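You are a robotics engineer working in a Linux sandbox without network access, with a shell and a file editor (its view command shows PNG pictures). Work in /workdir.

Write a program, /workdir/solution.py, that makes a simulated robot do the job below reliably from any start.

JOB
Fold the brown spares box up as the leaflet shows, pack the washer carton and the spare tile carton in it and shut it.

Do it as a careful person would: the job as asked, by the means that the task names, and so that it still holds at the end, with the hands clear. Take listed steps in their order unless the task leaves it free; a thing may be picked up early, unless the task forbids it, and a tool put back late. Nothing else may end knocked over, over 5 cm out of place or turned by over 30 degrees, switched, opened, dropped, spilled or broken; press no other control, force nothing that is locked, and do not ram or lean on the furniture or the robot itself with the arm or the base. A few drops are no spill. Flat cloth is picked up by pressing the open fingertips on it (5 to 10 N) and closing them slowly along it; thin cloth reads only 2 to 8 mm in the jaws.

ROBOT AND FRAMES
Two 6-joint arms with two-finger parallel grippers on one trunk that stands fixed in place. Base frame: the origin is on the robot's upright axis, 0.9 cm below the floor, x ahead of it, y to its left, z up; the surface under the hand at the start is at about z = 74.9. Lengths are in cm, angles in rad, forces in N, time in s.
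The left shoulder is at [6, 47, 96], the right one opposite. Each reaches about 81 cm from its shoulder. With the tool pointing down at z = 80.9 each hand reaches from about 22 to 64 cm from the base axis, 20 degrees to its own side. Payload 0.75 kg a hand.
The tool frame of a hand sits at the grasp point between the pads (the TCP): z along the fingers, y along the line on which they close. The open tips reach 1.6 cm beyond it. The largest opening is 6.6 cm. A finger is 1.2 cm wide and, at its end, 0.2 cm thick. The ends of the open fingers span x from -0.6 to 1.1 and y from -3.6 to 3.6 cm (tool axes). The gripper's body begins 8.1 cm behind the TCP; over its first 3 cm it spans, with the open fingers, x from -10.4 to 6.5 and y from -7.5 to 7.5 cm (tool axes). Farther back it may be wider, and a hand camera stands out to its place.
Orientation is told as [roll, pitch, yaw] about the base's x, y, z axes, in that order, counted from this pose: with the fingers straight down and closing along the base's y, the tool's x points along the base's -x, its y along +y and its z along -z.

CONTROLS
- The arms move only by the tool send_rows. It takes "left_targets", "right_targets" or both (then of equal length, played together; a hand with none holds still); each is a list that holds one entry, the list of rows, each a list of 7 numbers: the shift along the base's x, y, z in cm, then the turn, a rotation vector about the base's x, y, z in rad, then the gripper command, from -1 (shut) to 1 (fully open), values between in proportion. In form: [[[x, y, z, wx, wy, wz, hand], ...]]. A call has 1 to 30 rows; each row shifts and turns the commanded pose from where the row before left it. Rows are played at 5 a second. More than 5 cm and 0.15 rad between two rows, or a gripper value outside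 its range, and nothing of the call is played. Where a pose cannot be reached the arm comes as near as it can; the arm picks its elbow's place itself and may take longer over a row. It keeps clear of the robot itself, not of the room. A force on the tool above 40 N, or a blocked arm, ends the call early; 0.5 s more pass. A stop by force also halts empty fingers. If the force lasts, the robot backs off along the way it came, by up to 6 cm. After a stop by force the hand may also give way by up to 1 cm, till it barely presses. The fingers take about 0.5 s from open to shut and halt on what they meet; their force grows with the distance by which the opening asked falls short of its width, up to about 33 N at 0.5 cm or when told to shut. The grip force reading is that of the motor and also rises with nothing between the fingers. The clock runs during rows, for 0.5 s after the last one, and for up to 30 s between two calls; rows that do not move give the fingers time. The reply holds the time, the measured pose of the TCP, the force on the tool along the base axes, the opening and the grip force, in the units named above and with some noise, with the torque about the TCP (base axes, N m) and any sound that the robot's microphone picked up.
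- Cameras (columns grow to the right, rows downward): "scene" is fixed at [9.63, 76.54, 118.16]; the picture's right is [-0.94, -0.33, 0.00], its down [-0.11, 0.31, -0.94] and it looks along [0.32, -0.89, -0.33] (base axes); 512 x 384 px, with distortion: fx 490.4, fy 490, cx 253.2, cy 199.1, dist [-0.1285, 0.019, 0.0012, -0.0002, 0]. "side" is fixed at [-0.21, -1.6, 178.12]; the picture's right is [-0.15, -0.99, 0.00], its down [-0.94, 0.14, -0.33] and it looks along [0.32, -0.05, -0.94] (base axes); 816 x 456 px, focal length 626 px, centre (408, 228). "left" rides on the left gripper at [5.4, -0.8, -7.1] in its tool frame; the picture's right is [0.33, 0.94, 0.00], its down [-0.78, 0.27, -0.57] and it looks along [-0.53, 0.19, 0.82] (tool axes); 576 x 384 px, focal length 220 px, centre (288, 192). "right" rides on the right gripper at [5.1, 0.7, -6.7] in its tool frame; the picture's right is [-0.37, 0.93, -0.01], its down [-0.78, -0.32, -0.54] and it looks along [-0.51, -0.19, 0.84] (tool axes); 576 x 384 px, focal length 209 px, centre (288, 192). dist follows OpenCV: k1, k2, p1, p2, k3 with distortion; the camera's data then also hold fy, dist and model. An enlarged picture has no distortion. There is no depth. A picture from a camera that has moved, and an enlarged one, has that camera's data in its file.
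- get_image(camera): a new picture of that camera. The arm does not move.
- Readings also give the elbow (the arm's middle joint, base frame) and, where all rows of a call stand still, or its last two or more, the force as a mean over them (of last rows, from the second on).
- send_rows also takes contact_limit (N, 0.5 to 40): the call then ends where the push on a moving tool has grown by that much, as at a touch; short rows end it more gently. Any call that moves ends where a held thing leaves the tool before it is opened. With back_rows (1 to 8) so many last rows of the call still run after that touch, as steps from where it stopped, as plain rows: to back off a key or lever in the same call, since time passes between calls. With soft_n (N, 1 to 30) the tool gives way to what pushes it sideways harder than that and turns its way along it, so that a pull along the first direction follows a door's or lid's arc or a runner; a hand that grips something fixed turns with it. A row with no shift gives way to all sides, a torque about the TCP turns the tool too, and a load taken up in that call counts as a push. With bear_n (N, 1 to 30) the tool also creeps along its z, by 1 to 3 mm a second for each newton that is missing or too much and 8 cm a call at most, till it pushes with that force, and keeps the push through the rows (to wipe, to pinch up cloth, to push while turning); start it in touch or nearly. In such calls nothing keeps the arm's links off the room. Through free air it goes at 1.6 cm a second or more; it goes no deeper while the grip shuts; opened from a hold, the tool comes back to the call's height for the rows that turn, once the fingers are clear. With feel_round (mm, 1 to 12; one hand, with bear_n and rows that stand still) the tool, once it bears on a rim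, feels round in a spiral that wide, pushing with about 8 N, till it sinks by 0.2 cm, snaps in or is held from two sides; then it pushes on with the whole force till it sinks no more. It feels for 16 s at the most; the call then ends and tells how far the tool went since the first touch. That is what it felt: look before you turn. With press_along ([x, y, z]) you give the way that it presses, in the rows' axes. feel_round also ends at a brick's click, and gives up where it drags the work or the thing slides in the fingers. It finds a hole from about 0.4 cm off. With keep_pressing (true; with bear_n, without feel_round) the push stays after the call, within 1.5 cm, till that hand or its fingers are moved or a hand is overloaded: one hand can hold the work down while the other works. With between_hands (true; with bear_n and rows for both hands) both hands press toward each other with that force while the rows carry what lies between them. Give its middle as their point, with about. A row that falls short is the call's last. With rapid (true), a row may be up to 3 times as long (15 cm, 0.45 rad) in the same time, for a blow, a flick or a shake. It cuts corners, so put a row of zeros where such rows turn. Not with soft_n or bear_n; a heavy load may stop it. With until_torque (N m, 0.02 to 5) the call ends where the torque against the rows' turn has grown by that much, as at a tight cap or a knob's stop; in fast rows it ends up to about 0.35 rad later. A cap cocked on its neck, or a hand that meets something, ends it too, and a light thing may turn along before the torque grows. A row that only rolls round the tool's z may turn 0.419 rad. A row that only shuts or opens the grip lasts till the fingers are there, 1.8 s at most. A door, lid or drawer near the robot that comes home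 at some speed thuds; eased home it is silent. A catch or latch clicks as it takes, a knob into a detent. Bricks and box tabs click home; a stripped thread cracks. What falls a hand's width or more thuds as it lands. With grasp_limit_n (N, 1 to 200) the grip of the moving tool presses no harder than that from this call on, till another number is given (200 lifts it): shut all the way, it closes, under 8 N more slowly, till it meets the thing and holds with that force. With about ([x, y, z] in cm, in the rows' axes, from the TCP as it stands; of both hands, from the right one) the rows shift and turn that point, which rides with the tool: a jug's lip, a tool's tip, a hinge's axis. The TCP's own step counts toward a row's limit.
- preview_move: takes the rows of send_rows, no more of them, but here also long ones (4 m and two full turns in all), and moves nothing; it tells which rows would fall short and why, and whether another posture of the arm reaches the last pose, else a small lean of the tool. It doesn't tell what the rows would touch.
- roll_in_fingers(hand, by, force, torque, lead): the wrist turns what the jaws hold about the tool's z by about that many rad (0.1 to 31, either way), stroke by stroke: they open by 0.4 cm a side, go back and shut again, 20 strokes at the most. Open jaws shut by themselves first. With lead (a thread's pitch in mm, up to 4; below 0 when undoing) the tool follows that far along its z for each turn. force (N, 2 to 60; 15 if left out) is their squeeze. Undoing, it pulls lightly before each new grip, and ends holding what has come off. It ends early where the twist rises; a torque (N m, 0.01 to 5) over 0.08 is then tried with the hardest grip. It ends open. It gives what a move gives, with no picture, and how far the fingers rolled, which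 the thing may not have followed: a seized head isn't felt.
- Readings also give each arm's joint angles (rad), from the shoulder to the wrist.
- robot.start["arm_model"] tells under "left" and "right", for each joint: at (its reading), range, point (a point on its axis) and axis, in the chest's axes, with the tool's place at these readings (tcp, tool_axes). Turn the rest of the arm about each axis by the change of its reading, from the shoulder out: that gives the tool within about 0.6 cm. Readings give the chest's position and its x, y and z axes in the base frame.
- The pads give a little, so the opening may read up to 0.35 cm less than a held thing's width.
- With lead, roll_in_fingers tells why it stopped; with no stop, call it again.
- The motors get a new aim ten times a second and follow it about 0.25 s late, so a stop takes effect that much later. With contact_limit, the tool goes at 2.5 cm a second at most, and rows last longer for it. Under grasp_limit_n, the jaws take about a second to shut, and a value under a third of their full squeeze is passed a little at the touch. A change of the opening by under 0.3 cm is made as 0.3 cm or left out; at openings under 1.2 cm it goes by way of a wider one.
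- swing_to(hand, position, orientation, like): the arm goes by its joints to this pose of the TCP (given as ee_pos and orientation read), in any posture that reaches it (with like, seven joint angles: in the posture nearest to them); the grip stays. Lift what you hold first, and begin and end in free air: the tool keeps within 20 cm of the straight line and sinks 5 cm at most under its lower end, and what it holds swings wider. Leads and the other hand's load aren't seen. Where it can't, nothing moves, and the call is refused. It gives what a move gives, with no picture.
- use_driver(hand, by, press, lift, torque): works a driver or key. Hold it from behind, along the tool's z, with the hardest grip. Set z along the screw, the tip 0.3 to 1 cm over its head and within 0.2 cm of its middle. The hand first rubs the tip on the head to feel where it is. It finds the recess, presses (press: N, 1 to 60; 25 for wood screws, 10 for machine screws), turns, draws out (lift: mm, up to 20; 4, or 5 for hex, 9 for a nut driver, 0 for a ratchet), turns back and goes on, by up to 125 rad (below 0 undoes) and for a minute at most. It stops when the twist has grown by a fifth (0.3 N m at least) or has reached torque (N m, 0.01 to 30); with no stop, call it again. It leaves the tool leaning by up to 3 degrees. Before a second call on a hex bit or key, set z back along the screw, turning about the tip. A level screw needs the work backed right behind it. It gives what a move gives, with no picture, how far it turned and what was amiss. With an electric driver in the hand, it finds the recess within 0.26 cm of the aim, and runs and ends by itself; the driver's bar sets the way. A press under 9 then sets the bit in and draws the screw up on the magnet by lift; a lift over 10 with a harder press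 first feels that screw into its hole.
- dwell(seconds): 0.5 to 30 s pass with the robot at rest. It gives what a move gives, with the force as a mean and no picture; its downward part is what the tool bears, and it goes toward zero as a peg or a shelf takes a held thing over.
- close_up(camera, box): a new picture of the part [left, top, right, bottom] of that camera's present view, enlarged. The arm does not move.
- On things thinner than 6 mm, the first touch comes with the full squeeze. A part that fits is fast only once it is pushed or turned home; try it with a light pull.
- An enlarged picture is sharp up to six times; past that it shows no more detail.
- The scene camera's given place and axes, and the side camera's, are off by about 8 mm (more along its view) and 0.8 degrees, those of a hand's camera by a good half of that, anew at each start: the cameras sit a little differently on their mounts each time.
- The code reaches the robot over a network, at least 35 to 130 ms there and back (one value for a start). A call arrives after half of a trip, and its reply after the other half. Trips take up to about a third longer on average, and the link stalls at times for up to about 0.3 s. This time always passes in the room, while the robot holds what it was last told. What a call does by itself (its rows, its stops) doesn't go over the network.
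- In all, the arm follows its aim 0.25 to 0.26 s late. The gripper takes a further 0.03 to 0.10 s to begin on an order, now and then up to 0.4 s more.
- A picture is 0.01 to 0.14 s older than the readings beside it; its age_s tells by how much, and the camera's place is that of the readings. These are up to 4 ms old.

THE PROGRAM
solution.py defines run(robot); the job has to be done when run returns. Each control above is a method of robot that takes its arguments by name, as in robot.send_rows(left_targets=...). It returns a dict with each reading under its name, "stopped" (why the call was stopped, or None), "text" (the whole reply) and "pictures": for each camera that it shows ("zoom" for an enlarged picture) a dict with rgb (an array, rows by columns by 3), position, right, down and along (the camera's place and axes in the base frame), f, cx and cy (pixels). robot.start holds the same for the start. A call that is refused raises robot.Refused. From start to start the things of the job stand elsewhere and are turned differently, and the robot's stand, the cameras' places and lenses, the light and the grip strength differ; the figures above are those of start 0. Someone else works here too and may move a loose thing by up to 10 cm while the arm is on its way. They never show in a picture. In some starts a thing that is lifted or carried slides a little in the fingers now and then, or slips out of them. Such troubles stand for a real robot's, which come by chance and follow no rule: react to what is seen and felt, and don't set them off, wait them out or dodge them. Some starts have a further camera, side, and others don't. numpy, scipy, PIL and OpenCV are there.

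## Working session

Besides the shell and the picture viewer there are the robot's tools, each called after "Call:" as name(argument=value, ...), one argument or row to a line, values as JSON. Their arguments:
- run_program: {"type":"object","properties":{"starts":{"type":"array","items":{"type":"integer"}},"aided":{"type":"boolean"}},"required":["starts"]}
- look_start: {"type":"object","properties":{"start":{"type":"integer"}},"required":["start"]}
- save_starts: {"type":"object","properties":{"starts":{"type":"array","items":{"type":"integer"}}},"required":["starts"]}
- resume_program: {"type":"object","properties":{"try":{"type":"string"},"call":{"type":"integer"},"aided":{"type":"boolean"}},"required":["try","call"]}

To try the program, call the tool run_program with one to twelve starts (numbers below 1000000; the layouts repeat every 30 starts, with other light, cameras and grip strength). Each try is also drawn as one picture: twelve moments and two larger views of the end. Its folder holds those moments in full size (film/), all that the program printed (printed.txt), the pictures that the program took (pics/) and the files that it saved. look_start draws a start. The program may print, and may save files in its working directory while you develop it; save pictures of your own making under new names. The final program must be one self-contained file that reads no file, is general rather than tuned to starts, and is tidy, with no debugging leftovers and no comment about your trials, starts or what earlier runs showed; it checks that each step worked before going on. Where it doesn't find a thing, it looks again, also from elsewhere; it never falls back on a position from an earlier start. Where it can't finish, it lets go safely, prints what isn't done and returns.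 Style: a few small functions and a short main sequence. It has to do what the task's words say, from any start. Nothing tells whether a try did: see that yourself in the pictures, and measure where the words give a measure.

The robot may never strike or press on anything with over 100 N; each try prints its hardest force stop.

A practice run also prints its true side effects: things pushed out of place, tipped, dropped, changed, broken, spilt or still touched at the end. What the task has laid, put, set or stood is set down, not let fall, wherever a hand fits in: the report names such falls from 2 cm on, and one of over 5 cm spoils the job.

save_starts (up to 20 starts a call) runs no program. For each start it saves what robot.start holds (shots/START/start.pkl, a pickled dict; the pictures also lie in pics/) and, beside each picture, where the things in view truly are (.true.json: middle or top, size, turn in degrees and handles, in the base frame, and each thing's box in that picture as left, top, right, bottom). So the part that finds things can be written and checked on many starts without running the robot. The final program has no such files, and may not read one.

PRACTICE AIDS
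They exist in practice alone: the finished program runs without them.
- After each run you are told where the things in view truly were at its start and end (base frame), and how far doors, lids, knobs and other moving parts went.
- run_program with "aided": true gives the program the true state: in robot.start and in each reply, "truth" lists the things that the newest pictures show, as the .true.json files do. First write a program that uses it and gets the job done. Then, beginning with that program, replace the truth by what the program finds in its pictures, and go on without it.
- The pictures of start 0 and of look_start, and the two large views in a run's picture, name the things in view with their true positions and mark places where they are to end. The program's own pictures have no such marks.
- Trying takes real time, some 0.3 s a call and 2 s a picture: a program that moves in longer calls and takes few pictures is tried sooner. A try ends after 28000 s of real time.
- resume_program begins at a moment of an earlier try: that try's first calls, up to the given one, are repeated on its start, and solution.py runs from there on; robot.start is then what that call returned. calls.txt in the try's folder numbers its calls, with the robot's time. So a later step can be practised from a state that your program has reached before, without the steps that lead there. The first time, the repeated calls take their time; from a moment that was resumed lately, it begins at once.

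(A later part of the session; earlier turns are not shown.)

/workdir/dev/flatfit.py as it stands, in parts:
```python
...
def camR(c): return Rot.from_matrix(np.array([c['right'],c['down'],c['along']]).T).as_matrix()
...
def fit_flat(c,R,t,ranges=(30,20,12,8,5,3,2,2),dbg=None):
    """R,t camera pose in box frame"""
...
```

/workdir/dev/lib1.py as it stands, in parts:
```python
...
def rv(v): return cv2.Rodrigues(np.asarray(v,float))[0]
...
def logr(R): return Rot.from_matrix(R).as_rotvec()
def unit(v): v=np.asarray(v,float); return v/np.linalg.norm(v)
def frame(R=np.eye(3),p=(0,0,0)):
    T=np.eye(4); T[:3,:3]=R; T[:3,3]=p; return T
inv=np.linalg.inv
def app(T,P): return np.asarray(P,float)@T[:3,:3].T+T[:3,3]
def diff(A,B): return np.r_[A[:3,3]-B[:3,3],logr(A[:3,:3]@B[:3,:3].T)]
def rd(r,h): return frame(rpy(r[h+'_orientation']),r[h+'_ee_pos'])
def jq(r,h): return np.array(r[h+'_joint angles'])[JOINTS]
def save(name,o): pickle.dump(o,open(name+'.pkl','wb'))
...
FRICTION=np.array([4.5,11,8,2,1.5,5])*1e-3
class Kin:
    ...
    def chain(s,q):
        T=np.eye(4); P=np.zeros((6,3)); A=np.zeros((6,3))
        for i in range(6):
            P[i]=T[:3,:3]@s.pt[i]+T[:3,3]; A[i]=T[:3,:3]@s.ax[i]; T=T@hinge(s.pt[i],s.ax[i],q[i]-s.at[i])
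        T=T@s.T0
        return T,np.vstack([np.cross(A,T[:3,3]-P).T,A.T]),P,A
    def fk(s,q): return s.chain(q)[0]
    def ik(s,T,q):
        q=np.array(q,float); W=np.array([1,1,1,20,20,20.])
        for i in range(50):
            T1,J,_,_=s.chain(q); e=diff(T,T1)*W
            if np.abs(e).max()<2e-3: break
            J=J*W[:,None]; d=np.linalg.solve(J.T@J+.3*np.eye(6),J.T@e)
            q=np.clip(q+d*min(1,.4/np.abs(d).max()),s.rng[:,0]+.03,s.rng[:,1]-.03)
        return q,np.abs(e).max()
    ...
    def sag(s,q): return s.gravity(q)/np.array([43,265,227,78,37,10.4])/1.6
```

Call:
run_program(
  starts=[25,8,55],
  aided=true,
)

```text
start 25: the program ran to its end; ended at 445 s after 168 calls; force stops 0; side effects: none; picture: runs/009_start25/film.png
truly, at the start (base frame, cm): brown spares box middle [33.1, -1.1, 73.2], turned -98.0 degrees; washer carton middle [30.9, 19.5, 74.0], turned 36.0 degrees; brown spares box inside top [33.2, -1.1, 73.3], turned -98.0 degrees; spare tile carton middle [42.1, 13.7, 74.0], turned 139.0 degrees; brown spares box right side middle [31.6, -10.9, 73.2], turned to -0.0 degrees (shut 90.0, open 0.0); brown spares box back wall middle [41.9, -2.4, 73.2], turned to -0.0 degrees (shut 90.0, open 0.0); brown spares box right back ear middle [40.4, -12.1, 73.2], turned to 0.0 degrees (shut 90.0, open 0.0); brown spares box front wall middle [24.2, 0.3, 73.2], turned to -0.0 degrees (shut 90.0, open 0.0); brown spares box right front ear middle [22.5, -9.5, 73.2], turned to -0.0 degrees (shut 90.0, open 0.0); brown spares box wall top middle [21.7, 0.6, 73.2], turned to -0.0 degrees (shut 90.0, open 0.0); brown spares box left side middle [34.5, 8.8, 73.2], turned to -0.0 degrees (shut 90.0, open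 0.0); brown spares box left back ear middle [43.3, 7.4, 73.2], turned to 0.0 degrees (shut 90.0, open 0.0); brown spares box lid middle [50.2, -3.6, 73.2], turned to -0.0 degrees (shut 90.0, open 0.0); brown spares box right lid wing middle [49.2, -12.4, 73.2], turned to 0.0 degrees (shut 90.0, open 0.0); brown spares box inner wall middle [19.2, 1.0, 73.2], turned to 0.0 degrees (shut 90.0, open 0.0); leaflet middle [62.8, 29.7, 86.3], turned -92.0 degrees
truly, at the end (base frame, cm): brown spares box middle [33.1, -1.1, 73.2], turned -98.0 degrees; washer carton middle [30.9, 19.5, 74.0], turned 36.0 degrees; brown spares box inside top [33.2, -1.1, 73.3], turned -98.0 degrees; spare tile carton middle [42.1, 13.7, 74.0], turned 139.0 degrees; brown spares box left side middle [34.5, 8.8, 73.2], turned to -0.0 degrees (shut 90.0, open 0.0); brown spares box back wall middle [41.9, -2.4, 73.2], turned to -0.0 degrees (shut 90.0, open 0.0); brown spares box left back ear middle [43.3, 7.4, 73.2], turned to 0.0 degrees (shut 90.0, open 0.0); brown spares box front wall middle [24.2, 0.3, 73.2], turned to -0.0 degrees (shut 90.0, open 0.0); brown spares box left front ear middle [25.5, 10.1, 73.2], turned to -0.0 degrees (shut 90.0, open 0.0); brown spares box wall top middle [21.7, 0.6, 73.2], turned to -0.0 degrees (shut 90.0, open 0.0); brown spares box right side middle [31.6, -10.9, 73.2], turned to -0.0 degrees (shut 90.0, open 0.0); brown spares box right back ear middle [40.4, -12.1, 73.2], turned to 0.0 degrees (shut 90.0, open 0.0); brown spares box inner wall middle [19.2, 1.0, 73.2], turned to 0.0 degrees (shut 90.0, open 0.0); brown spares box lid middle [50.2, -3.6, 73.2], turned to -0.0 degrees (shut 90.0, open 0.0); brown spares box left lid wing middle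 [51.8, 5.1, 73.2], turned to 0.0 degrees (shut 90.0, open 0.0); brown spares box right front ear middle [22.5, -9.5, 73.2], turned to -0.0 degrees (shut 90.0, open 0.0)
truly, parts that move: brown spares box right side turns from 90 (shut) to 0 (open) degrees: -0 at the start, -0 to -0 on the way, -0 at the end; brown spares box back wall turns from 90 (shut) to 0 (open) degrees: -0 at the start, -0 to -0 on the way, -0 at the end; brown spares box right back ear turns from 90 (shut) to 0 (open) degrees: 0 at the start, 0 to 0 on the way, 0 at the end; brown spares box front wall turns from 90 (shut) to 0 (open) degrees: -0 at the start, -0 to -0 on the way, -0 at the end; brown spares box right front ear turns from 90 (shut) to 0 (open) degrees: -0 at the start, -0 to -0 on the way, -0 at the end; brown spares box wall top turns from 90 (shut) to 0 (open) degrees: -0 at the start, -0 to -0 on the way, -0 at the end; brown spares box left side turns from 90 (shut) to 0 (open) degrees: -0 at the start, -0 to -0 on the way, -0 at the end; brown spares box left back ear turns from 90 (shut) to 0 (open) degrees: 0 at the start, 0 to 0 on the way, 0 at the end

start 8: the program ran to its end; ended at 432 s after 168 calls; force stops 0; side effects: none; picture: runs/009_start8/film.png
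truly, at the start (base frame, cm): brown spares box middle [33.1, -5.4, 73.5], turned -90.0 degrees; washer carton middle [26.7, 15.9, 74.2], turned -44.0 degrees; brown spares box inside top [33.3, -5.4, 73.6], turned -90.0 degrees; spare tile carton middle [41.3, 19.8, 74.4], turned -107.0 degrees; brown spares box right side middle [33.1, -15.3, 73.5], turned to -0.0 degrees (shut 90.0, open 0.0); brown spares box right back ear middle [41.9, -15.3, 73.5], turned to 0.0 degrees (shut 90.0, open 0.0); brown spares box back wall middle [42.0, -5.4, 73.5], turned to -0.0 degrees (shut 90.0, open 0.0); brown spares box front wall middle [24.2, -5.4, 73.5], turned to -0.0 degrees (shut 90.0, open 0.0); brown spares box right front ear middle [23.9, -15.3, 73.5], turned to -0.0 degrees (shut 90.0, open 0.0); brown spares box wall top middle [21.6, -5.4, 73.5], turned to -0.0 degrees (shut 90.0, open 0.0); brown spares box left side middle [33.1, 4.5, 73.5], turned to -0.0 degrees (shut 90.0, open 0.0); brown spares box left back ear middle [42.0, 4.4, 73.5], turned to 0.0 degrees (shut 90.0, open 0.0); brown spares box inner wall middle [19.0, -5.4, 73.5], turned to -0.0 degrees (shut 90.0, open 0.0); brown spares box right lid wing middle [50.7, -14.3, 73.5], turned to 0.0 degrees (shut 90.0, open 0.0); brown spares box lid middle [50.4, -5.5, 73.5], turned to -0.0 degrees (shut 90.0, open 0.0); yellow float middle [35.3, -29.9, 74.9], turned -70.0 degrees
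truly, at the end (base frame, cm): brown spares box middle [33.1, -5.4, 73.5], turned -90.0 degrees; washer carton middle [26.7, 15.9, 74.2], turned -44.0 degrees; brown spares box inside top [33.3, -5.4, 73.6], turned -90.0 degrees; spare tile carton middle [41.3, 19.8, 74.4], turned -107.0 degrees; brown spares box right side middle [33.1, -15.3, 73.5], turned to -0.0 degrees (shut 90.0, open 0.0); brown spares box right back ear middle [41.9, -15.3, 73.5], turned to 0.0 degrees (shut 90.0, open 0.0); brown spares box right front ear middle [23.9, -15.3, 73.5], turned to -0.0 degrees (shut 90.0, open 0.0); brown spares box back wall middle [42.0, -5.4, 73.5], turned to -0.0 degrees (shut 90.0, open 0.0); brown spares box front wall middle [24.2, -5.4, 73.5], turned to -0.0 degrees (shut 90.0, open 0.0); brown spares box wall top middle [21.6, -5.4, 73.5], turned to -0.0 degrees (shut 90.0, open 0.0); yellow float middle [35.3, -29.9, 74.9], turned -70.0 degrees; brown spares box right lid wing middle [50.7, -14.3, 73.5], turned to 0.0 degrees (shut 90.0, open 0.0); brown spares box inner wall middle [19.0, -5.4, 73.5], turned to -0.0 degrees (shut 90.0, open 0.0); brown spares box lid middle [50.4, -5.5, 73.5], turned to -0.0 degrees (shut 90.0, open 0.0); brown spares box left side middle [33.1, 4.5, 73.5], turned to -0.0 degrees (shut 90.0, open 0.0); brown spares box left back ear middle [42.0, 4.4, 73.5], turned to 0.0 degrees (shut 90.0, open 0.0)
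truly, parts that move: brown spares box right side turns from 90 (shut) to 0 (open) degrees: -0 at the start, -0 to -0 on the way, -0 at the end; brown spares box right back ear turns from 90 (shut) to 0 (open) degrees: 0 at the start, 0 to 0 on the way, 0 at the end; brown spares box back wall turns from 90 (shut) to 0 (open) degrees: -0 at the start, -0 to -0 on the way, -0 at the end; brown spares box front wall turns from 90 (shut) to 0 (open) degrees: -0 at the start, -0 to -0 on the way, -0 at the end; brown spares box right front ear turns from 90 (shut) to 0 (open) degrees: -0 at the start, -0 to -0 on the way, -0 at the end; brown spares box wall top turns from 90 (shut) to 0 (open) degrees: -0 at the start, -0 to -0 on the way, -0 at the end; brown spares box left side turns from 90 (shut) to 0 (open) degrees: -0 at the start, -0 to -0 on the way, -0 at the end; brown spares box left back ear turns from 90 (shut) to 0 (open) degrees: 0 at the start, 0 to 0 on the way, 0 at the end

start 55: the program ran to its end; ended at 430 s after 168 calls; force stops 0; side effects: none; picture: runs/009_start55/film.png
truly, at the start (base frame, cm): brown spares box middle [33.1, -1.1, 73.2], turned -98.0 degrees; washer carton middle [30.9, 19.5, 74.0], turned 36.0 degrees; brown spares box inside top [33.2, -1.1, 73.3], turned -98.0 degrees; spare tile carton middle [42.1, 13.7, 74.0], turned 139.0 degrees; brown spares box right side middle [31.6, -10.9, 73.2], turned to -0.0 degrees (shut 90.0, open 0.0); brown spares box right back ear middle [40.4, -12.1, 73.2], turned to 0.0 degrees (shut 90.0, open 0.0); brown spares box back wall middle [41.9, -2.4, 73.2], turned to -0.0 degrees (shut 90.0, open 0.0); brown spares box right front ear middle [22.5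, -9.5, 73.2], turned to -0.0 degrees (shut 90.0, open 0.0); brown spares box front wall middle [24.2, 0.3, 73.2], turned to -0.0 degrees (shut 90.0, open 0.0); brown spares box wall top middle [21.7, 0.6, 73.2], turned to -0.0 degrees (shut 90.0, open 0.0); brown spares box right lid wing middle [49.2, -12.4, 73.2], turned to 0.0 degrees (shut 90.0, open 0.0); leaflet middle [62.8, 29.7, 86.3], turned -92.0 degrees; brown spares box lid middle [50.2, -3.6, 73.2], turned to -0.0 degrees (shut 90.0, open 0.0); brown spares box inner wall middle [19.2, 1.0, 73.2], turned to 0.0 degrees (shut 90.0, open 0.0); brown spares box left side middle [34.5, 8.8, 73.2], turned to -0.0 degrees (shut 90.0, open 0.0); brown spares box left back ear middle [43.3, 7.4, 73.2], turned to 0.0 degrees (shut 90.0, open 0.0)
truly, at the end (base frame, cm): brown spares box middle [33.1, -1.1, 73.2], turned -98.0 degrees; washer carton middle [30.9, 19.5, 74.0], turned 36.0 degrees; brown spares box inside top [33.2, -1.1, 73.3], turned -98.0 degrees; spare tile carton middle [42.1, 13.7, 74.0], turned 139.0 degrees; brown spares box back wall middle [41.9, -2.4, 73.2], turned to -0.0 degrees (shut 90.0, open 0.0); brown spares box right back ear middle [40.4, -12.1, 73.2], turned to 0.0 degrees (shut 90.0, open 0.0); brown spares box right side middle [31.6, -10.9, 73.2], turned to -0.0 degrees (shut 90.0, open 0.0); brown spares box lid middle [50.2, -3.6, 73.2], turned to -0.0 degrees (shut 90.0, open 0.0); brown spares box right lid wing middle [49.2, -12.4, 73.2], turned to 0.0 degrees (shut 90.0, open 0.0); brown spares box left back ear middle [43.3, 7.4, 73.2], turned to 0.0 degrees (shut 90.0, open 0.0); brown spares box left side middle [34.5, 8.8, 73.2], turned to -0.0 degrees (shut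 90.0, open 0.0); brown spares box front wall middle [24.2, 0.3, 73.2], turned to -0.0 degrees (shut 90.0, open 0.0); brown spares box right front ear middle [22.5, -9.5, 73.2], turned to -0.0 degrees (shut 90.0, open 0.0); brown spares box left lid wing middle [51.8, 5.1, 73.2], turned to 0.0 degrees (shut 90.0, open 0.0); brown spares box wall top middle [21.7, 0.6, 73.2], turned to -0.0 degrees (shut 90.0, open 0.0); brown spares box lid flap middle [58.1, -4.8, 73.2], turned to 0.0 degrees (shut 90.0, open 0.0)
truly, parts that move: brown spares box right side turns from 90 (shut) to 0 (open) degrees: -0 at the start, -0 to -0 on the way, -0 at the end; brown spares box right back ear turns from 90 (shut) to 0 (open) degrees: 0 at the start, 0 to 0 on the way, 0 at the end; brown spares box back wall turns from 90 (shut) to 0 (open) degrees: -0 at the start, -0 to -0 on the way, -0 at the end; brown spares box right front ear turns from 90 (shut) to 0 (open) degrees: -0 at the start, -0 to -0 on the way, -0 at the end; brown spares box front wall turns from 90 (shut) to 0 (open) degrees: -0 at the start, -0 to -0 on the way, -0 at the end; brown spares box wall top turns from 90 (shut) to 0 (open) degrees: -0 at the start, -0 to -0 on the way, -0 at the end; brown spares box right lid wing turns from 90 (shut) to 0 (open) degrees: 0 at the start, 0 to 0 on the way, 0 at the end; brown spares box lid turns from 90 (shut) to 0 (open) degrees: -0 at the start, -0 to -0 on the way, -0 at the end
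```

```bash
cd /workdir; cat > dev/truth.py <<'E'
PIV={'back wall':(0,6.65),'front wall':(0,-6.65),'inner wall':(0,-11.84),'left back ear':(-9.97,6.33),'left front ear':(-9.97,-6.33),'left lid wing':(-7.23,17.33),'left side':(-7.65,0),'lid':(0,11.15),'lid flap':(0,23.5),'right back ear':(9.97,6.33),'right front ear':(9.97,-6.33),'right lid wing':(7.23,17.33),'right side':(7.65,0),'wall top':(0,-11.16)}
def truepose(tr):
    A=[(0,0)];B=[tr[0]['centre'][:2]]
    for t in tr:
        n=t['name'][17:]
        if n in PIV: A.append(PIV[n]);B.append(t['pivot'][:2])
    A=np.array(A)@[1,1j];B=np.array(B)@[1,1j]; a=np.angle(((B-B.mean())*np.conj(A-A.mean())).sum()); c=B.mean()-A.mean()*np.exp(1j*a)
    return frame(rv([0,0,a]),[c.real,c.imag,tr[0]['centre'][2]])
E
cat > dev/t5.py <<'E'
for f in('lib1','flatfit','truth'): exec(open(f'dev/{f}.py').read())
allr={}
for run in('009_start25','009_start8','009_start55'):
    out,tr,am=pickle.load(open(f'runs/{run}/views.pkl','rb')); B=truepose(tr); rec=[]
    for h,cmd,r,c,qd in out:
        Tc=frame(camR(c),c['position']); X=inv(B)@Tc
        try: R,t,n,e=fit_flat(c,X[:3,:3],X[:3,3])
        except Exception: n=0;e=9
        Tw=B@frame(R,t); mount=inv(rd(r,h))@Tc
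        rec.append(dict(h=h,q=jq(r,h),T=rd(r,h),Tt=Tw@inv(mount),n=n,e=e,qd=qd,mount=mount))
    allr[run]=(rec,am)
save('dev/calib',allr)
E
python3 dev/t5.py 2>&1 | tail -3
cat > dev/t6.py <<'E'
for f in('lib1','plot'): exec(open(f'dev/{f}.py').read())
allr=pickle.load(open('dev/calib.pkl','rb'))
def twist(ax,pt,p): return np.r_[np.cross(ax,p-pt),ax]
def feats(K,q,d):
    T,J,P,A=K.chain(q); p=T[:3,3]; R=T[:3,:3]; F={}
    F['base']=np.array([np.r_[e,0,0,0] for e in np.eye(3)]+[twist(e,[35,0,85],p)*.02 for e in np.eye(3)]).T
    F['tool']=np.array([np.r_[e,0,0,0]*.3 for e in R.T]+[twist(e,app(T,[5,0,-7]),p)*.005 for e in R.T]).T
    F['off']=J*.03
    F['sag']=J*K.sag(q)
    F['dir']=J*d*.005
    F['gain']=J*(q-[.9,.5,1.3,0,1.2,0])*.02
    F['sin']=np.c_[J*np.sin(q),J*np.cos(q)]*.02
    F['sin2']=np.c_[J*np.sin(2*q),J*np.cos(2*q)]*.01
    F['tilt']=np.array([twist(np.cross(A[i],A[i+1]),P[i+1],p)*.01 for i in(0,2,3,4)]+[twist(unit(P[2]-P[1]),P[2],p)*.01,twist(np.cross(A[1],unit(P[2]-P[1])),P[2],p)*.01]).T
    F['len']=np.array([np.r_[unit(v),0,0,0]*.3 for v in(P[2]-P[1],A[3],A[1],A[4],np.cross(A[0],A[1]),np.cross(A[3],A[4]),np.cross(A[4],A[5]),np.cross(A[2],A[3]))]).T
    return F
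pl=[]
for run,(rec,am) in allr.items():
  for h in HANDS:
    K=Kin(am[h],np.array([0,0,96])); D=[]; qp=K.at; tr=[]
    for r in rec:
        if r['h']!=h: continue
        q=K.ik(r['T'],r['q'])[0]; d=np.sign(q-qp); qp=q; tr.append(diff(r['T'],K.fk(r['qd'])))
        if r['n']>110 and r['e']<.17: D.append((feats(K,q,d),diff(r['Tt'],r['T']),q,d))
    W=np.array([1,1,1,20,20,20]); Y=np.array([d[1]*W for d in D]); print(run,h,len(D),'mean',Y.mean(0),'sd',Y.std(0),'track',np.mean(tr,0)*W,np.std(tr,0)*W)
    for use in(['base','tool'],['base','tool','off'],['base','tool','off','sag'],['base','tool','off','sag','dir'],['base','tool','off','sag','gain'],['base','tool','off','sag','tilt','len'],['base','tool','off','sag','sin'],list(D[0][0])):
        X=np.array([np.hstack([d[0][u] for u in use])*W[:,None] for d in D]); E=[]
        for i in range(len(D)):
            m=np.arange(len(D))!=i; A=X[m].reshape(-1,X.shape[2]); w=np.linalg.solve(A.T@A+.07**2*np.eye(A.shape[1]),A.T@Y[m].ravel()); E.append(Y[i]-X[i]@w)
        print('   ',use[2:],np.sqrt(np.mean(np.square(E),0)), w if len(use)==4 else '')
E
python3 dev/t6.py
```

```text
009_start25 left 37 mean [-0.04  0.23  0.18  0.63  0.37 -0.44] sd [0.54 0.63 0.22 0.22 0.15 0.24] track [ 0.01 -0.07 -0.23  0.04  0.03 -0.02] [0.09 0.1  0.14 0.06 0.08 0.07]
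    [] [0.27 0.22 0.22 0.22 0.17 0.25] 
    ['off'] [0.04 0.04 0.05 0.04 0.03 0.02] 
    ['off', 'sag'] [0.04 0.04 0.04 0.04 0.03 0.02] [ 0.48 -0.25 -0.25  0.07  0.56 -0.34  2.61 -0.76 -0.87  0.53  0.41  0.02  0.06 -0.04  0.01 -0.83  1.27  0.28  0.    0.33 -0.08 -0.24  0.03  0.01]
    ['off', 'sag', 'dir'] [0.04 0.04 0.04 0.04 0.03 0.02] 
    ['off', 'sag', 'gain'] [0.04 0.04 0.04 0.04 0.03 0.02] 
    ['off', 'sag', 'tilt', 'len'] [0.04 0.04 0.04 0.04 0.03 0.02] 
    ['off', 'sag', 'sin'] [0.04 0.04 0.04 0.04 0.03 0.02] 
    ['off', 'sag', 'dir', 'gain', 'sin', 'sin2', 'tilt', 'len'] [0.04 0.05 0.05 0.04 0.03 0.01] 
009_start25 right 20 mean [-0.66 -0.23  0.71  0.45  0.02  0.07] sd [0.56 0.67 0.26 0.07 0.16 0.13] track [-0.02 -0.06 -0.26 -0.07  0.02  0.01] [0.11 0.08 0.19 0.08 0.07 0.07]
    [] [0.16 0.07 0.14 0.07 0.15 0.14] 
    ['off'] [0.04 0.05 0.03 0.03 0.02 0.02] 
    ['off', 'sag'] [0.04 0.05 0.03 0.03 0.02 0.02] [-0.31 -0.19 -0.09  0.04  0.33 -0.17  3.22 -0.06 -2.13 -0.12  0.53 -0.08  0.01 -0.09 -0.14  0.51 -0.49 -0.51  0.    0.05 -0.1  -0.25  0.24 -0.  ]
    ['off', 'sag', 'dir'] [0.05 0.04 0.03 0.03 0.02 0.02] 
    ['off', 'sag', 'gain'] [0.05 0.04 0.03 0.03 0.03 0.02] 
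    ['off', 'sag', 'tilt', 'len'] [0.05 0.04 0.04 0.03 0.02 0.02] 
    ['off', 'sag', 'sin'] [0.05 0.04 0.03 0.03 0.03 0.02] 
    ['off', 'sag', 'dir', 'gain', 'sin', 'sin2', 'tilt', 'len'] [0.05 0.03 0.03 0.03 0.02 0.02] 
009_start8 left 14 mean [-0.01 -0.14 -0.02 -0.1  -0.   -0.19] sd [0.09 0.06 0.07 0.06 0.08 0.02] track [ 0.04  0.15 -0.23  0.07  0.02  0.01] [0.12 0.08 0.21 0.09 0.07 0.06]
    [] [0.06 0.05 0.06 0.05 0.04 0.03] 
    ['off'] [0.05 0.05 0.04 0.05 0.04 0.01] 
    ['off', 'sag'] [0.05 0.05 0.04 0.04 0.04 0.01] [-0.01 -0.04 -0.39  0.12  0.32 -0.01 -0.13  0.26  0.56  0.92  0.3   0.01  0.07 -0.31 -0.07 -0.1   0.13 -0.19  0.    0.03 -0.2  -0.07  0.1   0.  ]
    ['off', 'sag', 'dir'] [0.05 0.05 0.05 0.05 0.03 0.01] 
    ['off', 'sag', 'gain'] [0.05 0.05 0.04 0.05 0.04 0.02] 
    ['off', 'sag', 'tilt', 'len'] [0.06 0.06 0.04 0.05 0.03 0.01] 
    ['off', 'sag', 'sin'] [0.05 0.06 0.05 0.05 0.04 0.02] 
    ['off', 'sag', 'dir', 'gain', 'sin', 'sin2', 'tilt', 'len'] [0.06 0.06 0.05 0.05 0.04 0.02] 
009_start8 right 17 mean [-0.43  0.07  0.63 -1.11 -0.41  1.23] sd [0.4  0.58 0.2  0.23 0.15 0.31] track [-0.04 -0.06 -0.2  -0.05  0.05  0.  ] [0.08 0.07 0.08 0.06 0.07 0.07]
    [] [0.47 0.35 0.38 0.24 0.33 0.33] 
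    ['off'] [0.04 0.05 0.06 0.04 0.04 0.02] 
    ['off', 'sag'] [0.04 0.05 0.06 0.04 0.04 0.02] [ 0.34  0.32 -0.22 -0.29 -0.09  0.37  2.51  1.37 -3.41 -0.63  0.56 -0.23  0.36  0.12 -0.15 -1.7   1.15 -0.68  0.    0.04 -0.1  -0.31 -0.03  0.  ]
    ['off', 'sag', 'dir'] [0.04 0.05 0.05 0.05 0.03 0.02] 
    ['off', 'sag', 'gain'] [0.05 0.05 0.06 0.04 0.04 0.03] 
    ['off', 'sag', 'tilt', 'len'] [0.07 0.05 0.06 0.04 0.04 0.02] 
    ['off', 'sag', 'sin'] [0.04 0.05 0.05 0.05 0.04 0.04] 
    ['off', 'sag', 'dir', 'gain', 'sin', 'sin2', 'tilt', 'len'] [0.06 0.06 0.06 0.05 0.04 0.05] 
009_start55 left 18 mean [-0.12  0.63  0.6   0.79  0.26 -0.35] sd [0.37 0.52 0.29 0.25 0.22 0.35] track [-0.09  0.12 -0.31  0.07  0.02 -0.02] [0.1  0.1  0.15 0.08 0.08 0.06]
    [] [0.3  0.16 0.24 0.28 0.2  0.35] 
    ['off'] [0.04 0.06 0.03 0.03 0.02 0.02] 
    ['off', 'sag'] [0.04 0.06 0.02 0.03 0.02 0.02] [ 0.41 -0.21 -0.18  0.18  0.44 -0.27  1.14 -1.89 -2.75 -0.92  2.01  0.13  0.01  0.09 -0.07 -0.8   1.27  0.19  0.    0.29  0.12 -0.42  0.08 -0.  ]
    ['off', 'sag', 'dir'] [0.04 0.06 0.03 0.03 0.02 0.02] 
    ['off', 'sag', 'gain'] [0.05 0.06 0.02 0.04 0.02 0.03] 
    ['off', 'sag', 'tilt', 'len'] [0.05 0.06 0.02 0.04 0.02 0.02] 
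    ['off', 'sag', 'sin'] [0.04 0.05 0.03 0.04 0.02 0.03] 
    ['off', 'sag', 'dir', 'gain', 'sin', 'sin2', 'tilt', 'len'] [0.04 0.05 0.03 0.03 0.02 0.04] 
009_start55 right 8 mean [-0.11 -0.04  0.41  0.45  0.06 -0.02] sd [0.47 0.13 0.09 0.07 0.23 0.13] track [-0.03 -0.01 -0.21 -0.06  0.04 -0.  ] [0.1  0.1  0.15 0.07 0.07 0.07]
    [] [0.12 0.11 0.27 0.1  0.17 0.17] 
    ['off'] [0.03 0.06 0.04 0.04 0.01 0.02] 
    ['off', 'sag'] [0.03 0.06 0.04 0.04 0.01 0.02] [-0.36 -0.31 -0.02 -0.04  0.3  -0.16  0.17 -1.28 -0.69  0.07  0.6   0.05  0.01  0.03 -0.19  0.53 -0.54 -0.34  0.    0.13  0.2  -0.29 -0.12  0.  ]
    ['off', 'sag', 'dir'] [0.04 0.05 0.04 0.05 0.02 0.02] 
    ['off', 'sag', 'gain'] [0.04 0.07 0.04 0.04 0.02 0.03] 
    ['off', 'sag', 'tilt', 'len'] [0.05 0.06 0.03 0.04 0.01 0.02] 
    ['off', 'sag', 'sin'] [0.04 0.07 0.04 0.04 0.02 0.03] 
    ['off', 'sag', 'dir', 'gain', 'sin', 'sin2', 'tilt', 'len'] [0.06 0.05 0.02 0.06 0.03 0.04] 
```

```bash
cd /workdir; cat > dev/t7.py <<'E'
for f in('lib1','flatfit'): exec(open(f'dev/{f}.py').read())
allr=pickle.load(open('dev/calib.pkl','rb')); cal={}; ims=[]
def X6(x): return frame(rv(x[3:6]),x[:3])
for run,(rec,am) in allr.items():
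  s=int(run.split('start')[1]); S=pickle.load(open(f'shots/{s}/start.pkl','rb')) if s<40 else None
  V=pickle.load(open(f'runs/{run}/views.pkl','rb'))[0]
  for h in HANDS:
    K=Kin(am[h],np.array([0,0,96])); D=[(K.ik(r['T'],r['q'])[0],r['Tt']@r['mount']) for r in rec if r['h']==h and r['n']>110 and r['e']<.17]
    Ms=[r['mount'] for r in rec if r['h']==h]; M=Ms[0]; print('mount sd',np.std([diff(m,M) for m in Ms],0)*100)
    def res(x): return np.r_[np.concatenate([diff(frame(p=x[:3])@K.fk(q+x[3:9]+x[15]*K.sag(q))@M@X6(x[9:15]),T)*[1,1,1,20,20,20]/.05 for q,T in D]),x/np.r_[[.4]*3,[.01]*3,[.03]*3,.4,.4,.8,[.01]*3,.3]]
    o=least_squares(res,np.zeros(16)); x=o.x; print(run,h,x[:3],x[3:9]*1000,x[9:12],x[12:15]*1000,x[15:],np.std(o.fun)*.05)
    cal[s,h]=(x,M@X6(x[9:15]))
    c=[v[3] for v in V if v[0]==h]; im=np.percentile([a['rgb'] for a in c],70,axis=0).astype(np.uint8); Mc=cal[s,h][1]
    for im,w in((im,0),(np.array(Image.open(f'runs/{run}/pics/000_{h}.png').convert('RGB')),3.3)):
        a=cv2.resize((255*(im/255)**.6).astype(np.uint8),None,fx=4,fy=4,interpolation=cv2.INTER_CUBIC)
        P=np.array([[x_,y*w,1.6] for x_ in(-.3,.8) for y in(-1,1)]); u=pj(c[0],Mc[:3,:3],Mc[:3,3],P)*4
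        for p in u: cv2.circle(a,(int(p[0]),int(p[1])),2,(255,0,0),-1)
        for p in (u[:1] if w==0 else u[:2]): ims.append(a[int(p[1])-130:int(p[1])+130,int(p[0])-130:int(p[0])+130])
Image.fromarray(np.vstack([np.hstack(ims[i:i+6]) for i in(0,6,12)])).save('v/a.png'); save('dev/cal',cal)
E
python3 dev/t7.py
```

```text
mount sd [1.36 1.78 1.07 0.21 0.2  0.08]
009_start25 left [1.01 0.   0.02] [ 11.33   3.38   1.81 -20.97  39.18  10.2 ] [ 0.03 -0.53 -0.72] [ 6.   -1.32 -1.82] [0.18] 0.04579922884692947
mount sd [1.78 1.87 1.78 0.22 0.22 0.08]
009_start25 right [-0.31 -0.13 -0.11] [ -1.63  -5.32  -2.15  19.15 -14.63 -13.75] [-0.23 -0.46 -1.05] [5.63 2.35 0.28] [-0.03] 0.03398813284724705
mount sd [1.46 1.59 1.39 0.08 0.09 0.06]
009_start8 left [ 0.09 -0.05 -0.1 ] [ 3.56 -4.37  2.26 -1.46  3.01 -4.24] [ 0.1  -0.04  0.22] [ 3.62 -4.41 -2.62] [0.09] 0.03970238228360234
mount sd [1.36 1.35 1.44 0.1  0.09 0.07]
009_start8 right [ 0.43  0.24 -0.05] [ 13.65   5.91  -6.52 -55.75  35.84 -21.62] [ 0.24  0.01 -1.34] [3.21 5.49 0.43] [-0.06] 0.042678137478430946
mount sd [1.67 1.64 1.63 0.11 0.09 0.07]
009_start55 left [ 0.8  -0.07  0.01] [  6.11   5.56   1.58 -19.72  39.11   4.55] [-0.43  0.07 -1.01] [10.43  5.98  6.37] [0.28] 0.045014269315836165
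mount sd [1.51 1.62 1.49 0.1  0.1  0.06]
009_start55 right [-0.41 -0.14 -0.03] [ -2.99   0.23  -3.31  19.   -14.99 -11.19] [-0.42  0.18 -0.17] [ 6.69 -0.37 -0.62] [0.15] 0.027275954513360286
```

View /workdir/v/a.png

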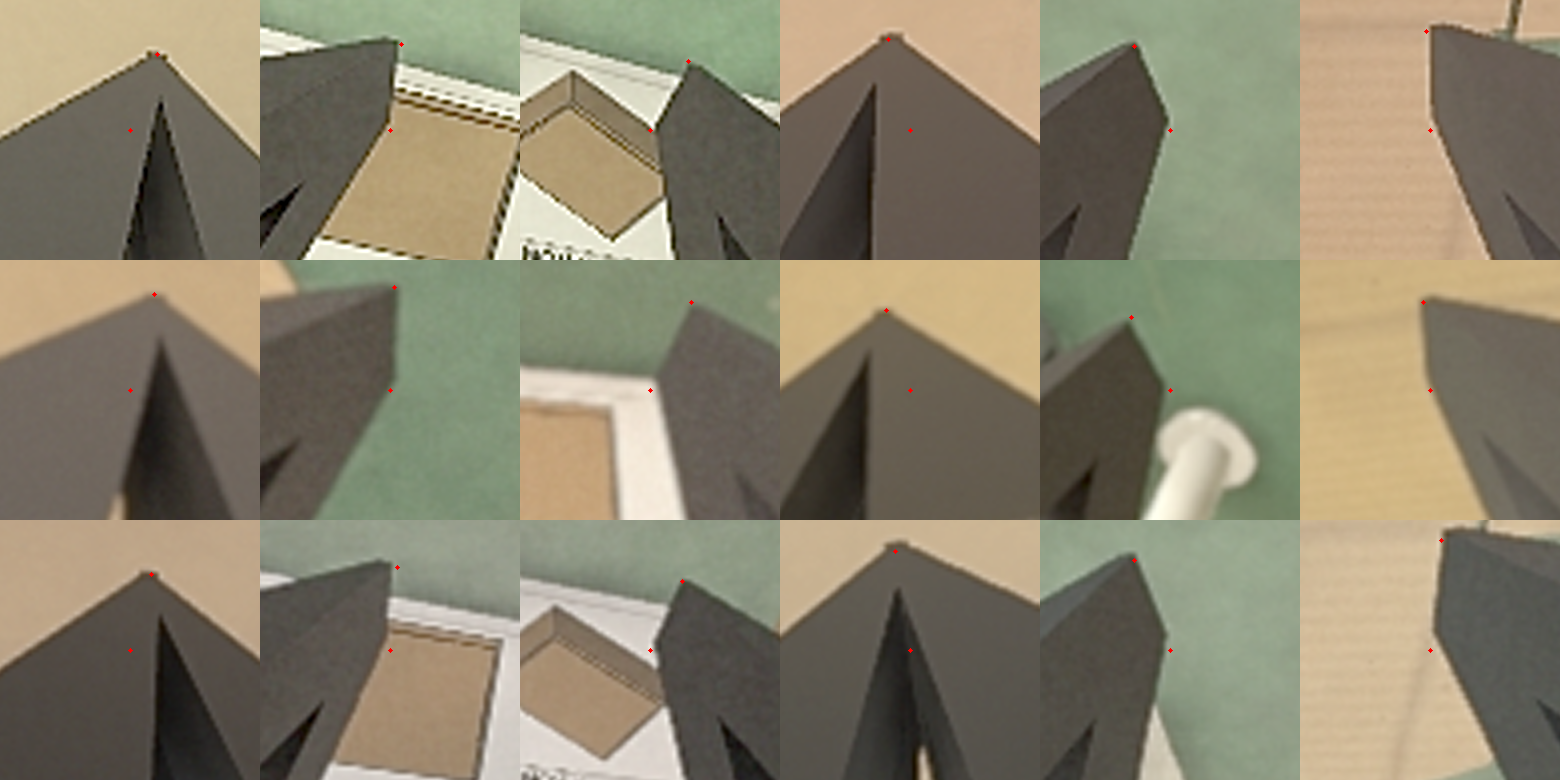

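```bash
cd /workdir; cat > dev/rig.py <<'E'
TIP=np.array([.25,0,1.6])
def tool(at,z,y,point=TIP):
    z=unit(z); x=unit(np.cross(y,z)); R=np.c_[x,np.cross(z,x),z]
    return frame(R,np.asarray(at,float)-R@np.asarray(point,float))
def lean(deg,az):
    """tool z; the wrist leans by deg toward azimuth az (box frame)"""
    a,b=np.radians([deg,az]); return -np.array([np.sin(a)*np.cos(b),np.sin(a)*np.sin(b),np.cos(a)])
def blend(A,B,a):
    R=rv(a*logr(B[:3,:3]@A[:3,:3].T))@A[:3,:3]
    return frame(R,(1-a)*app(A,TIP)+a*app(B,TIP)-R@TIP)
class Arm(Kin):
    def __init__(s,S,h):
        super().__init__(S['arm_model'][h],np.array([0,0,96.])); s.h=h
        s.q=s.ik(rd(S,h),jq(S,h))[0]; s.lag=np.zeros(6); s.aim=s.fk(s.q+s.sag(s.q)); s.x=np.zeros(15); s.trim=np.array([0,0,.23]); s.grip=1.
    def true(s,q): return frame(p=s.x[:3])@s.fk(q+s.x[3:9])
    def solve(s,T,q):
        q,e=s.ik(frame(p=-s.x[:3])@T,q+s.x[3:9]); return q-s.x[3:9],e
    def row(s,q,grip):
        s.lag=np.clip(s.lag+6*(q-s.q),-FRICTION,FRICTION); s.q=q; s.grip=grip
        T=frame(p=s.trim)@s.fk(q+s.sag(q)+s.lag); d=diff(T,s.aim); s.aim=T
        return [*map(float,d),float(grip)]
class Rig:
    def __init__(s,robot):
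        s.robot=robot; s.r=robot.start; s.arm={h:Arm(s.r,h) for h in HANDS}; s.n=0; s.B=np.eye(4); s.log=[]
    def __getstate__(s): return {k:v for k,v in s.__dict__.items() if k!='robot'}
    def call(s,name,**kw):
        r=getattr(s.robot,name)(**kw); s.n+=1
        if 'time' in r:
            s.r=r
            for k in r:
                if 'reach' in k or 'sound' in k or 'heard' in k or (k=='stopped' and r[k]): print('!!',s.n,k,r[k])
        return r
    def now(s,h):
        a=s.arm[h]; return inv(s.B)@a.true(a.ik(rd(s.r,h),jq(s.r,h))[0])
    def plan(s,h): return inv(s.B)@s.arm[h].true(s.arm[h].q)
    def send(s,Q,G,**kw):
        n=len(next(iter(Q.values())))
        for i in range(0,n,30):
            s.call('send_rows',**{h+'_targets':[[s.arm[h].row(q,g) for q,g in zip(Q[h][i:i+30],G[h][i:i+30])]] for h in Q},**kw)
    def move(s,left=None,right=None,v=1.5,gl=None,gr=None,hold=1,joint=False,**kw):
        W={h:[w] if isinstance(w,np.ndarray) else list(w) for h,w in zip(HANDS,(left,right)) if w is not None}
        g={h:(s.arm[h].grip if x is None else x/3.3-1) for h,x in zip(HANDS,(gl,gr))}
        m=max([len(w) for w in W.values()]+[1])
        for h,x in zip(HANDS,(gl,gr)):
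            if x is not None and h not in W: W[h]=[s.plan(h)]
        for h in W: W[h]=[s.plan(h)]+W[h]+[W[h][-1]]*(m-len(W[h]))
        Q={h:[s.arm[h].q] for h in W}
        for k in range(m):
            if joint:
                E={h:s.posture(h,W[h][k+1],Q[h][-1]) for h in W}; n=int(max(np.abs(E[h]-Q[h][-1])@[2,2,1.5,1,1,1] for h in W)/.13)+1
                for h in W: Q[h]+=list(np.linspace(Q[h][-1],E[h],n+1)[1:])
                continue
            n=int(max(max(np.linalg.norm(d[:3])/v,np.linalg.norm(d[3:])/.09) for d in[diff(W[h][k+1],W[h][k]) for h in W]))+1
            for h in W:
                for a in range(n):
                    q,e=s.arm[h].solve(s.B@blend(W[h][k],W[h][k+1],(a+1)/n),Q[h][-1])
                    if e>.05 or np.abs(q-Q[h][-1]).max()>.5: print('IK',h,round(e,2),q)
                    Q[h].append(q)
        Q={h:Q[h][1:]+[Q[h][-1]]*hold for h in Q}
        s.send(Q,{h:[g[h]]*len(Q[h]) for h in Q},**kw)
    def posture(s,h,T,q0):
        a=s.arm[h]; best=None
        for q4 in(0,-1.5,1.5):
            for q6 in(-2,0,2):
                q,e=a.solve(s.B@T,np.array([.9,.4,1.8,q4,.8,q6])); c=e*100+np.abs(q-q0).sum()*.01+10*(q[4]<0)
                if best is None or c<best[0]: best=(c,q,e)
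        if best[2]>.05: print('NO POSTURE',h,best)
        return best[1]
    def settle(s,*hands,tol=.1):
        for i in range(3):
            E={h:s.B[:3,:3]@(app(s.plan(h),TIP)-app(s.now(h),TIP)) for h in hands}; E={h:e for h,e in E.items() if np.linalg.norm(e)>tol}
            if not E: return
            for h,e in E.items(): s.arm[h].trim=s.arm[h].trim+e*.8
            s.move(**{h:s.plan(h) for h in E},hold=0)
    def rep(s,tag,*names,hands=HANDS):
        tr={t['name'][17:]:t for t in s.r['truth'] if t['name'].startswith('brown')}; b=tr.get('')
        o=f"{s.n} {tag} t={s.r['time']}"
        if b: o+=f" box{app(inv(s.B),b['centre'])} {b['yaw']} {b['tilt']}"
        o+=' '+' '.join(f"{''.join(w[0] for w in n.split()).upper()}={tr[n]['now'] if n in tr else '?'}" for n in names)
        for h in hands: o+=f" | {h[0]} {app(s.now(h),TIP)} e{app(s.now(h),TIP)-app(s.plan(h),TIP)}"
        print(o)
    def snap(s,name,cams=('scene','side'),at=(0,3,3),size=22):
        ims=[]
        for cam in cams:
            if cam in HANDS: im=s.call('get_image',camera=cam)['pictures'][cam]['rgb']
            else:
                c=s.cams[cam]; d=app(s.B,at)-c['position']; z=d@c['along']; u=c['cx']+c['f']*(d@c['right'])/z; v=c['cy']+c['f']*(d@c['down'])/z; w=size*c['f']/z
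                im=s.call('close_up',camera=cam,box=[u-w,v-w*.75,u+w,v+w*.75])['pictures']['zoom']['rgb']
                if cam=='side': im=im[:,104:712]
            ims.append(cv2.resize(im,(512,384),interpolation=cv2.INTER_AREA))
        Image.fromarray(np.hstack(ims)).save(f'snap_{s.n:03d}_{name}.png')
    def mark(s,name): save('ck_'+name,s.__getstate__()|{'arm':{h:a.__dict__ for h,a in s.arm.items()}}); print('CK',name,s.n)
def begin(robot,start=25,ck=None):
    g=Rig.__new__(Rig)
    if ck:
        g.__dict__=pickle.load(open('/workdir/runs/'+ck+'.pkl','rb')); g.robot=robot
        for h in HANDS: a=Arm.__new__(Arm); a.__dict__=g.arm[h]; g.arm[h]=a
        return g
    g=Rig(robot); cal=pickle.load(open('/workdir/dev/cal.pkl','rb')); g.B=truepose(robot.start['truth']); g.B[2,3]-=.15
    g.cams={k:{a:b for a,b in v.items() if a!='rgb'} for k,v in robot.start['pictures'].items()}
    for h in HANDS:
        a=g.arm[h]; x=cal[start,h][0]; a.x=x[:15].copy(); a.x[3:9]+=x[15]*a.sag(np.array([.9,.6,1.4,0,1.1,0]))
    return g
X,Y,Z=np.eye(3)
E
cat > dev/e5.py <<'E'
def run(robot):
    g=begin(robot)
    L=lambda x,z,t=30,y=0: tool([x,y,z],lean(t,180),-X)
    R=lambda x,z: tool([x,0,z],lean(30,0),Y)
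    g.move(L(-13.5,6),R(5,6),joint=True,gl=0,gr=6); print(g.arm['left'].q,g.arm['right'].q)
    g.move(L(-13.5,1),R(5,1)); g.rep('a'); g.settle(*HANDS); g.rep('b')
    for z in(.6,.3,0,-.3,-.6):
        g.move(L(-13.5,max(z,0)),R(5,z),v=.3,hold=3); g.rep(f'z{z}'); print(g.r['left_mean force'],g.r['right_mean force'])
    g.mark('down')
    for x in(-12.6,-12.2,-11.8,-11.4): g.move(L(x,0),v=.3); g.rep(f'x{x}','left side')
    g.snap('a')
    arc=lambda a,r: L(-7.65-r*np.cos(np.radians(a))-.35*np.sin(np.radians(a)),r*np.sin(np.radians(a)))
    for a in(8,16,24,35,45): g.move(arc(a,3.7),v=.3); g.rep(f'a{a}','left side')
    g.snap('b')
    for a in(60,90,110):
        g.move([arc(b,3.5) for b in range(45,a+1,5)],v=.5); g.rep(f'a{a}','left side','left front ear')
        g.move([arc(b,3.5) for b in range(a,15,-10)],v=.8); g.rep(f'back','left side')
        g.call('dwell',seconds=5); g.rep('dwell','left side',hands=())
    g.snap('c')
E
cat > dev/b.sh <<'E'
#!/bin/bash
cd /workdir; cat dev/lib1.py dev/truth.py dev/rig.py dev/$1.py > solution.py
E
cat > dev/m.py <<'E'
import glob,sys,numpy as np,cv2
from PIL import Image
run=sorted(glob.glob('/workdir/runs/*'))[-1] if len(sys.argv)<2 or sys.argv[1]=='-' else glob.glob('/workdir/runs/'+sys.argv[1]+'*')[0]
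fs=sorted(glob.glob(run+'/snap_*.png')); T=[]
if len(sys.argv)>2: fs=eval('fs['+sys.argv[2]+']')
for f in fs:
    im=np.array(Image.open(f))
    for i in range(0,im.shape[1],512):
        t=im[:,i:i+512].copy(); cv2.putText(t,f.split('snap_')[1][:-4],(4,18),0,.6,(255,255,0),2); T.append(t)
c=4 if len(T)>6 else 3 if len(T)!=4 else 2
while len(T)%c: T.append(T[0]*0)
im=Image.fromarray(np.vstack([np.hstack(T[i:i+c]) for i in range(0,len(T),c)]))
if c==4: im=im.resize((im.size[0]*3//4,im.size[1]*3//4),Image.LANCZOS)
im.save('/workdir/v/a.png'); print(run,len(fs))
E
chmod +x dev/b.sh; dev/b.sh e5
```

```text
(no output)
```

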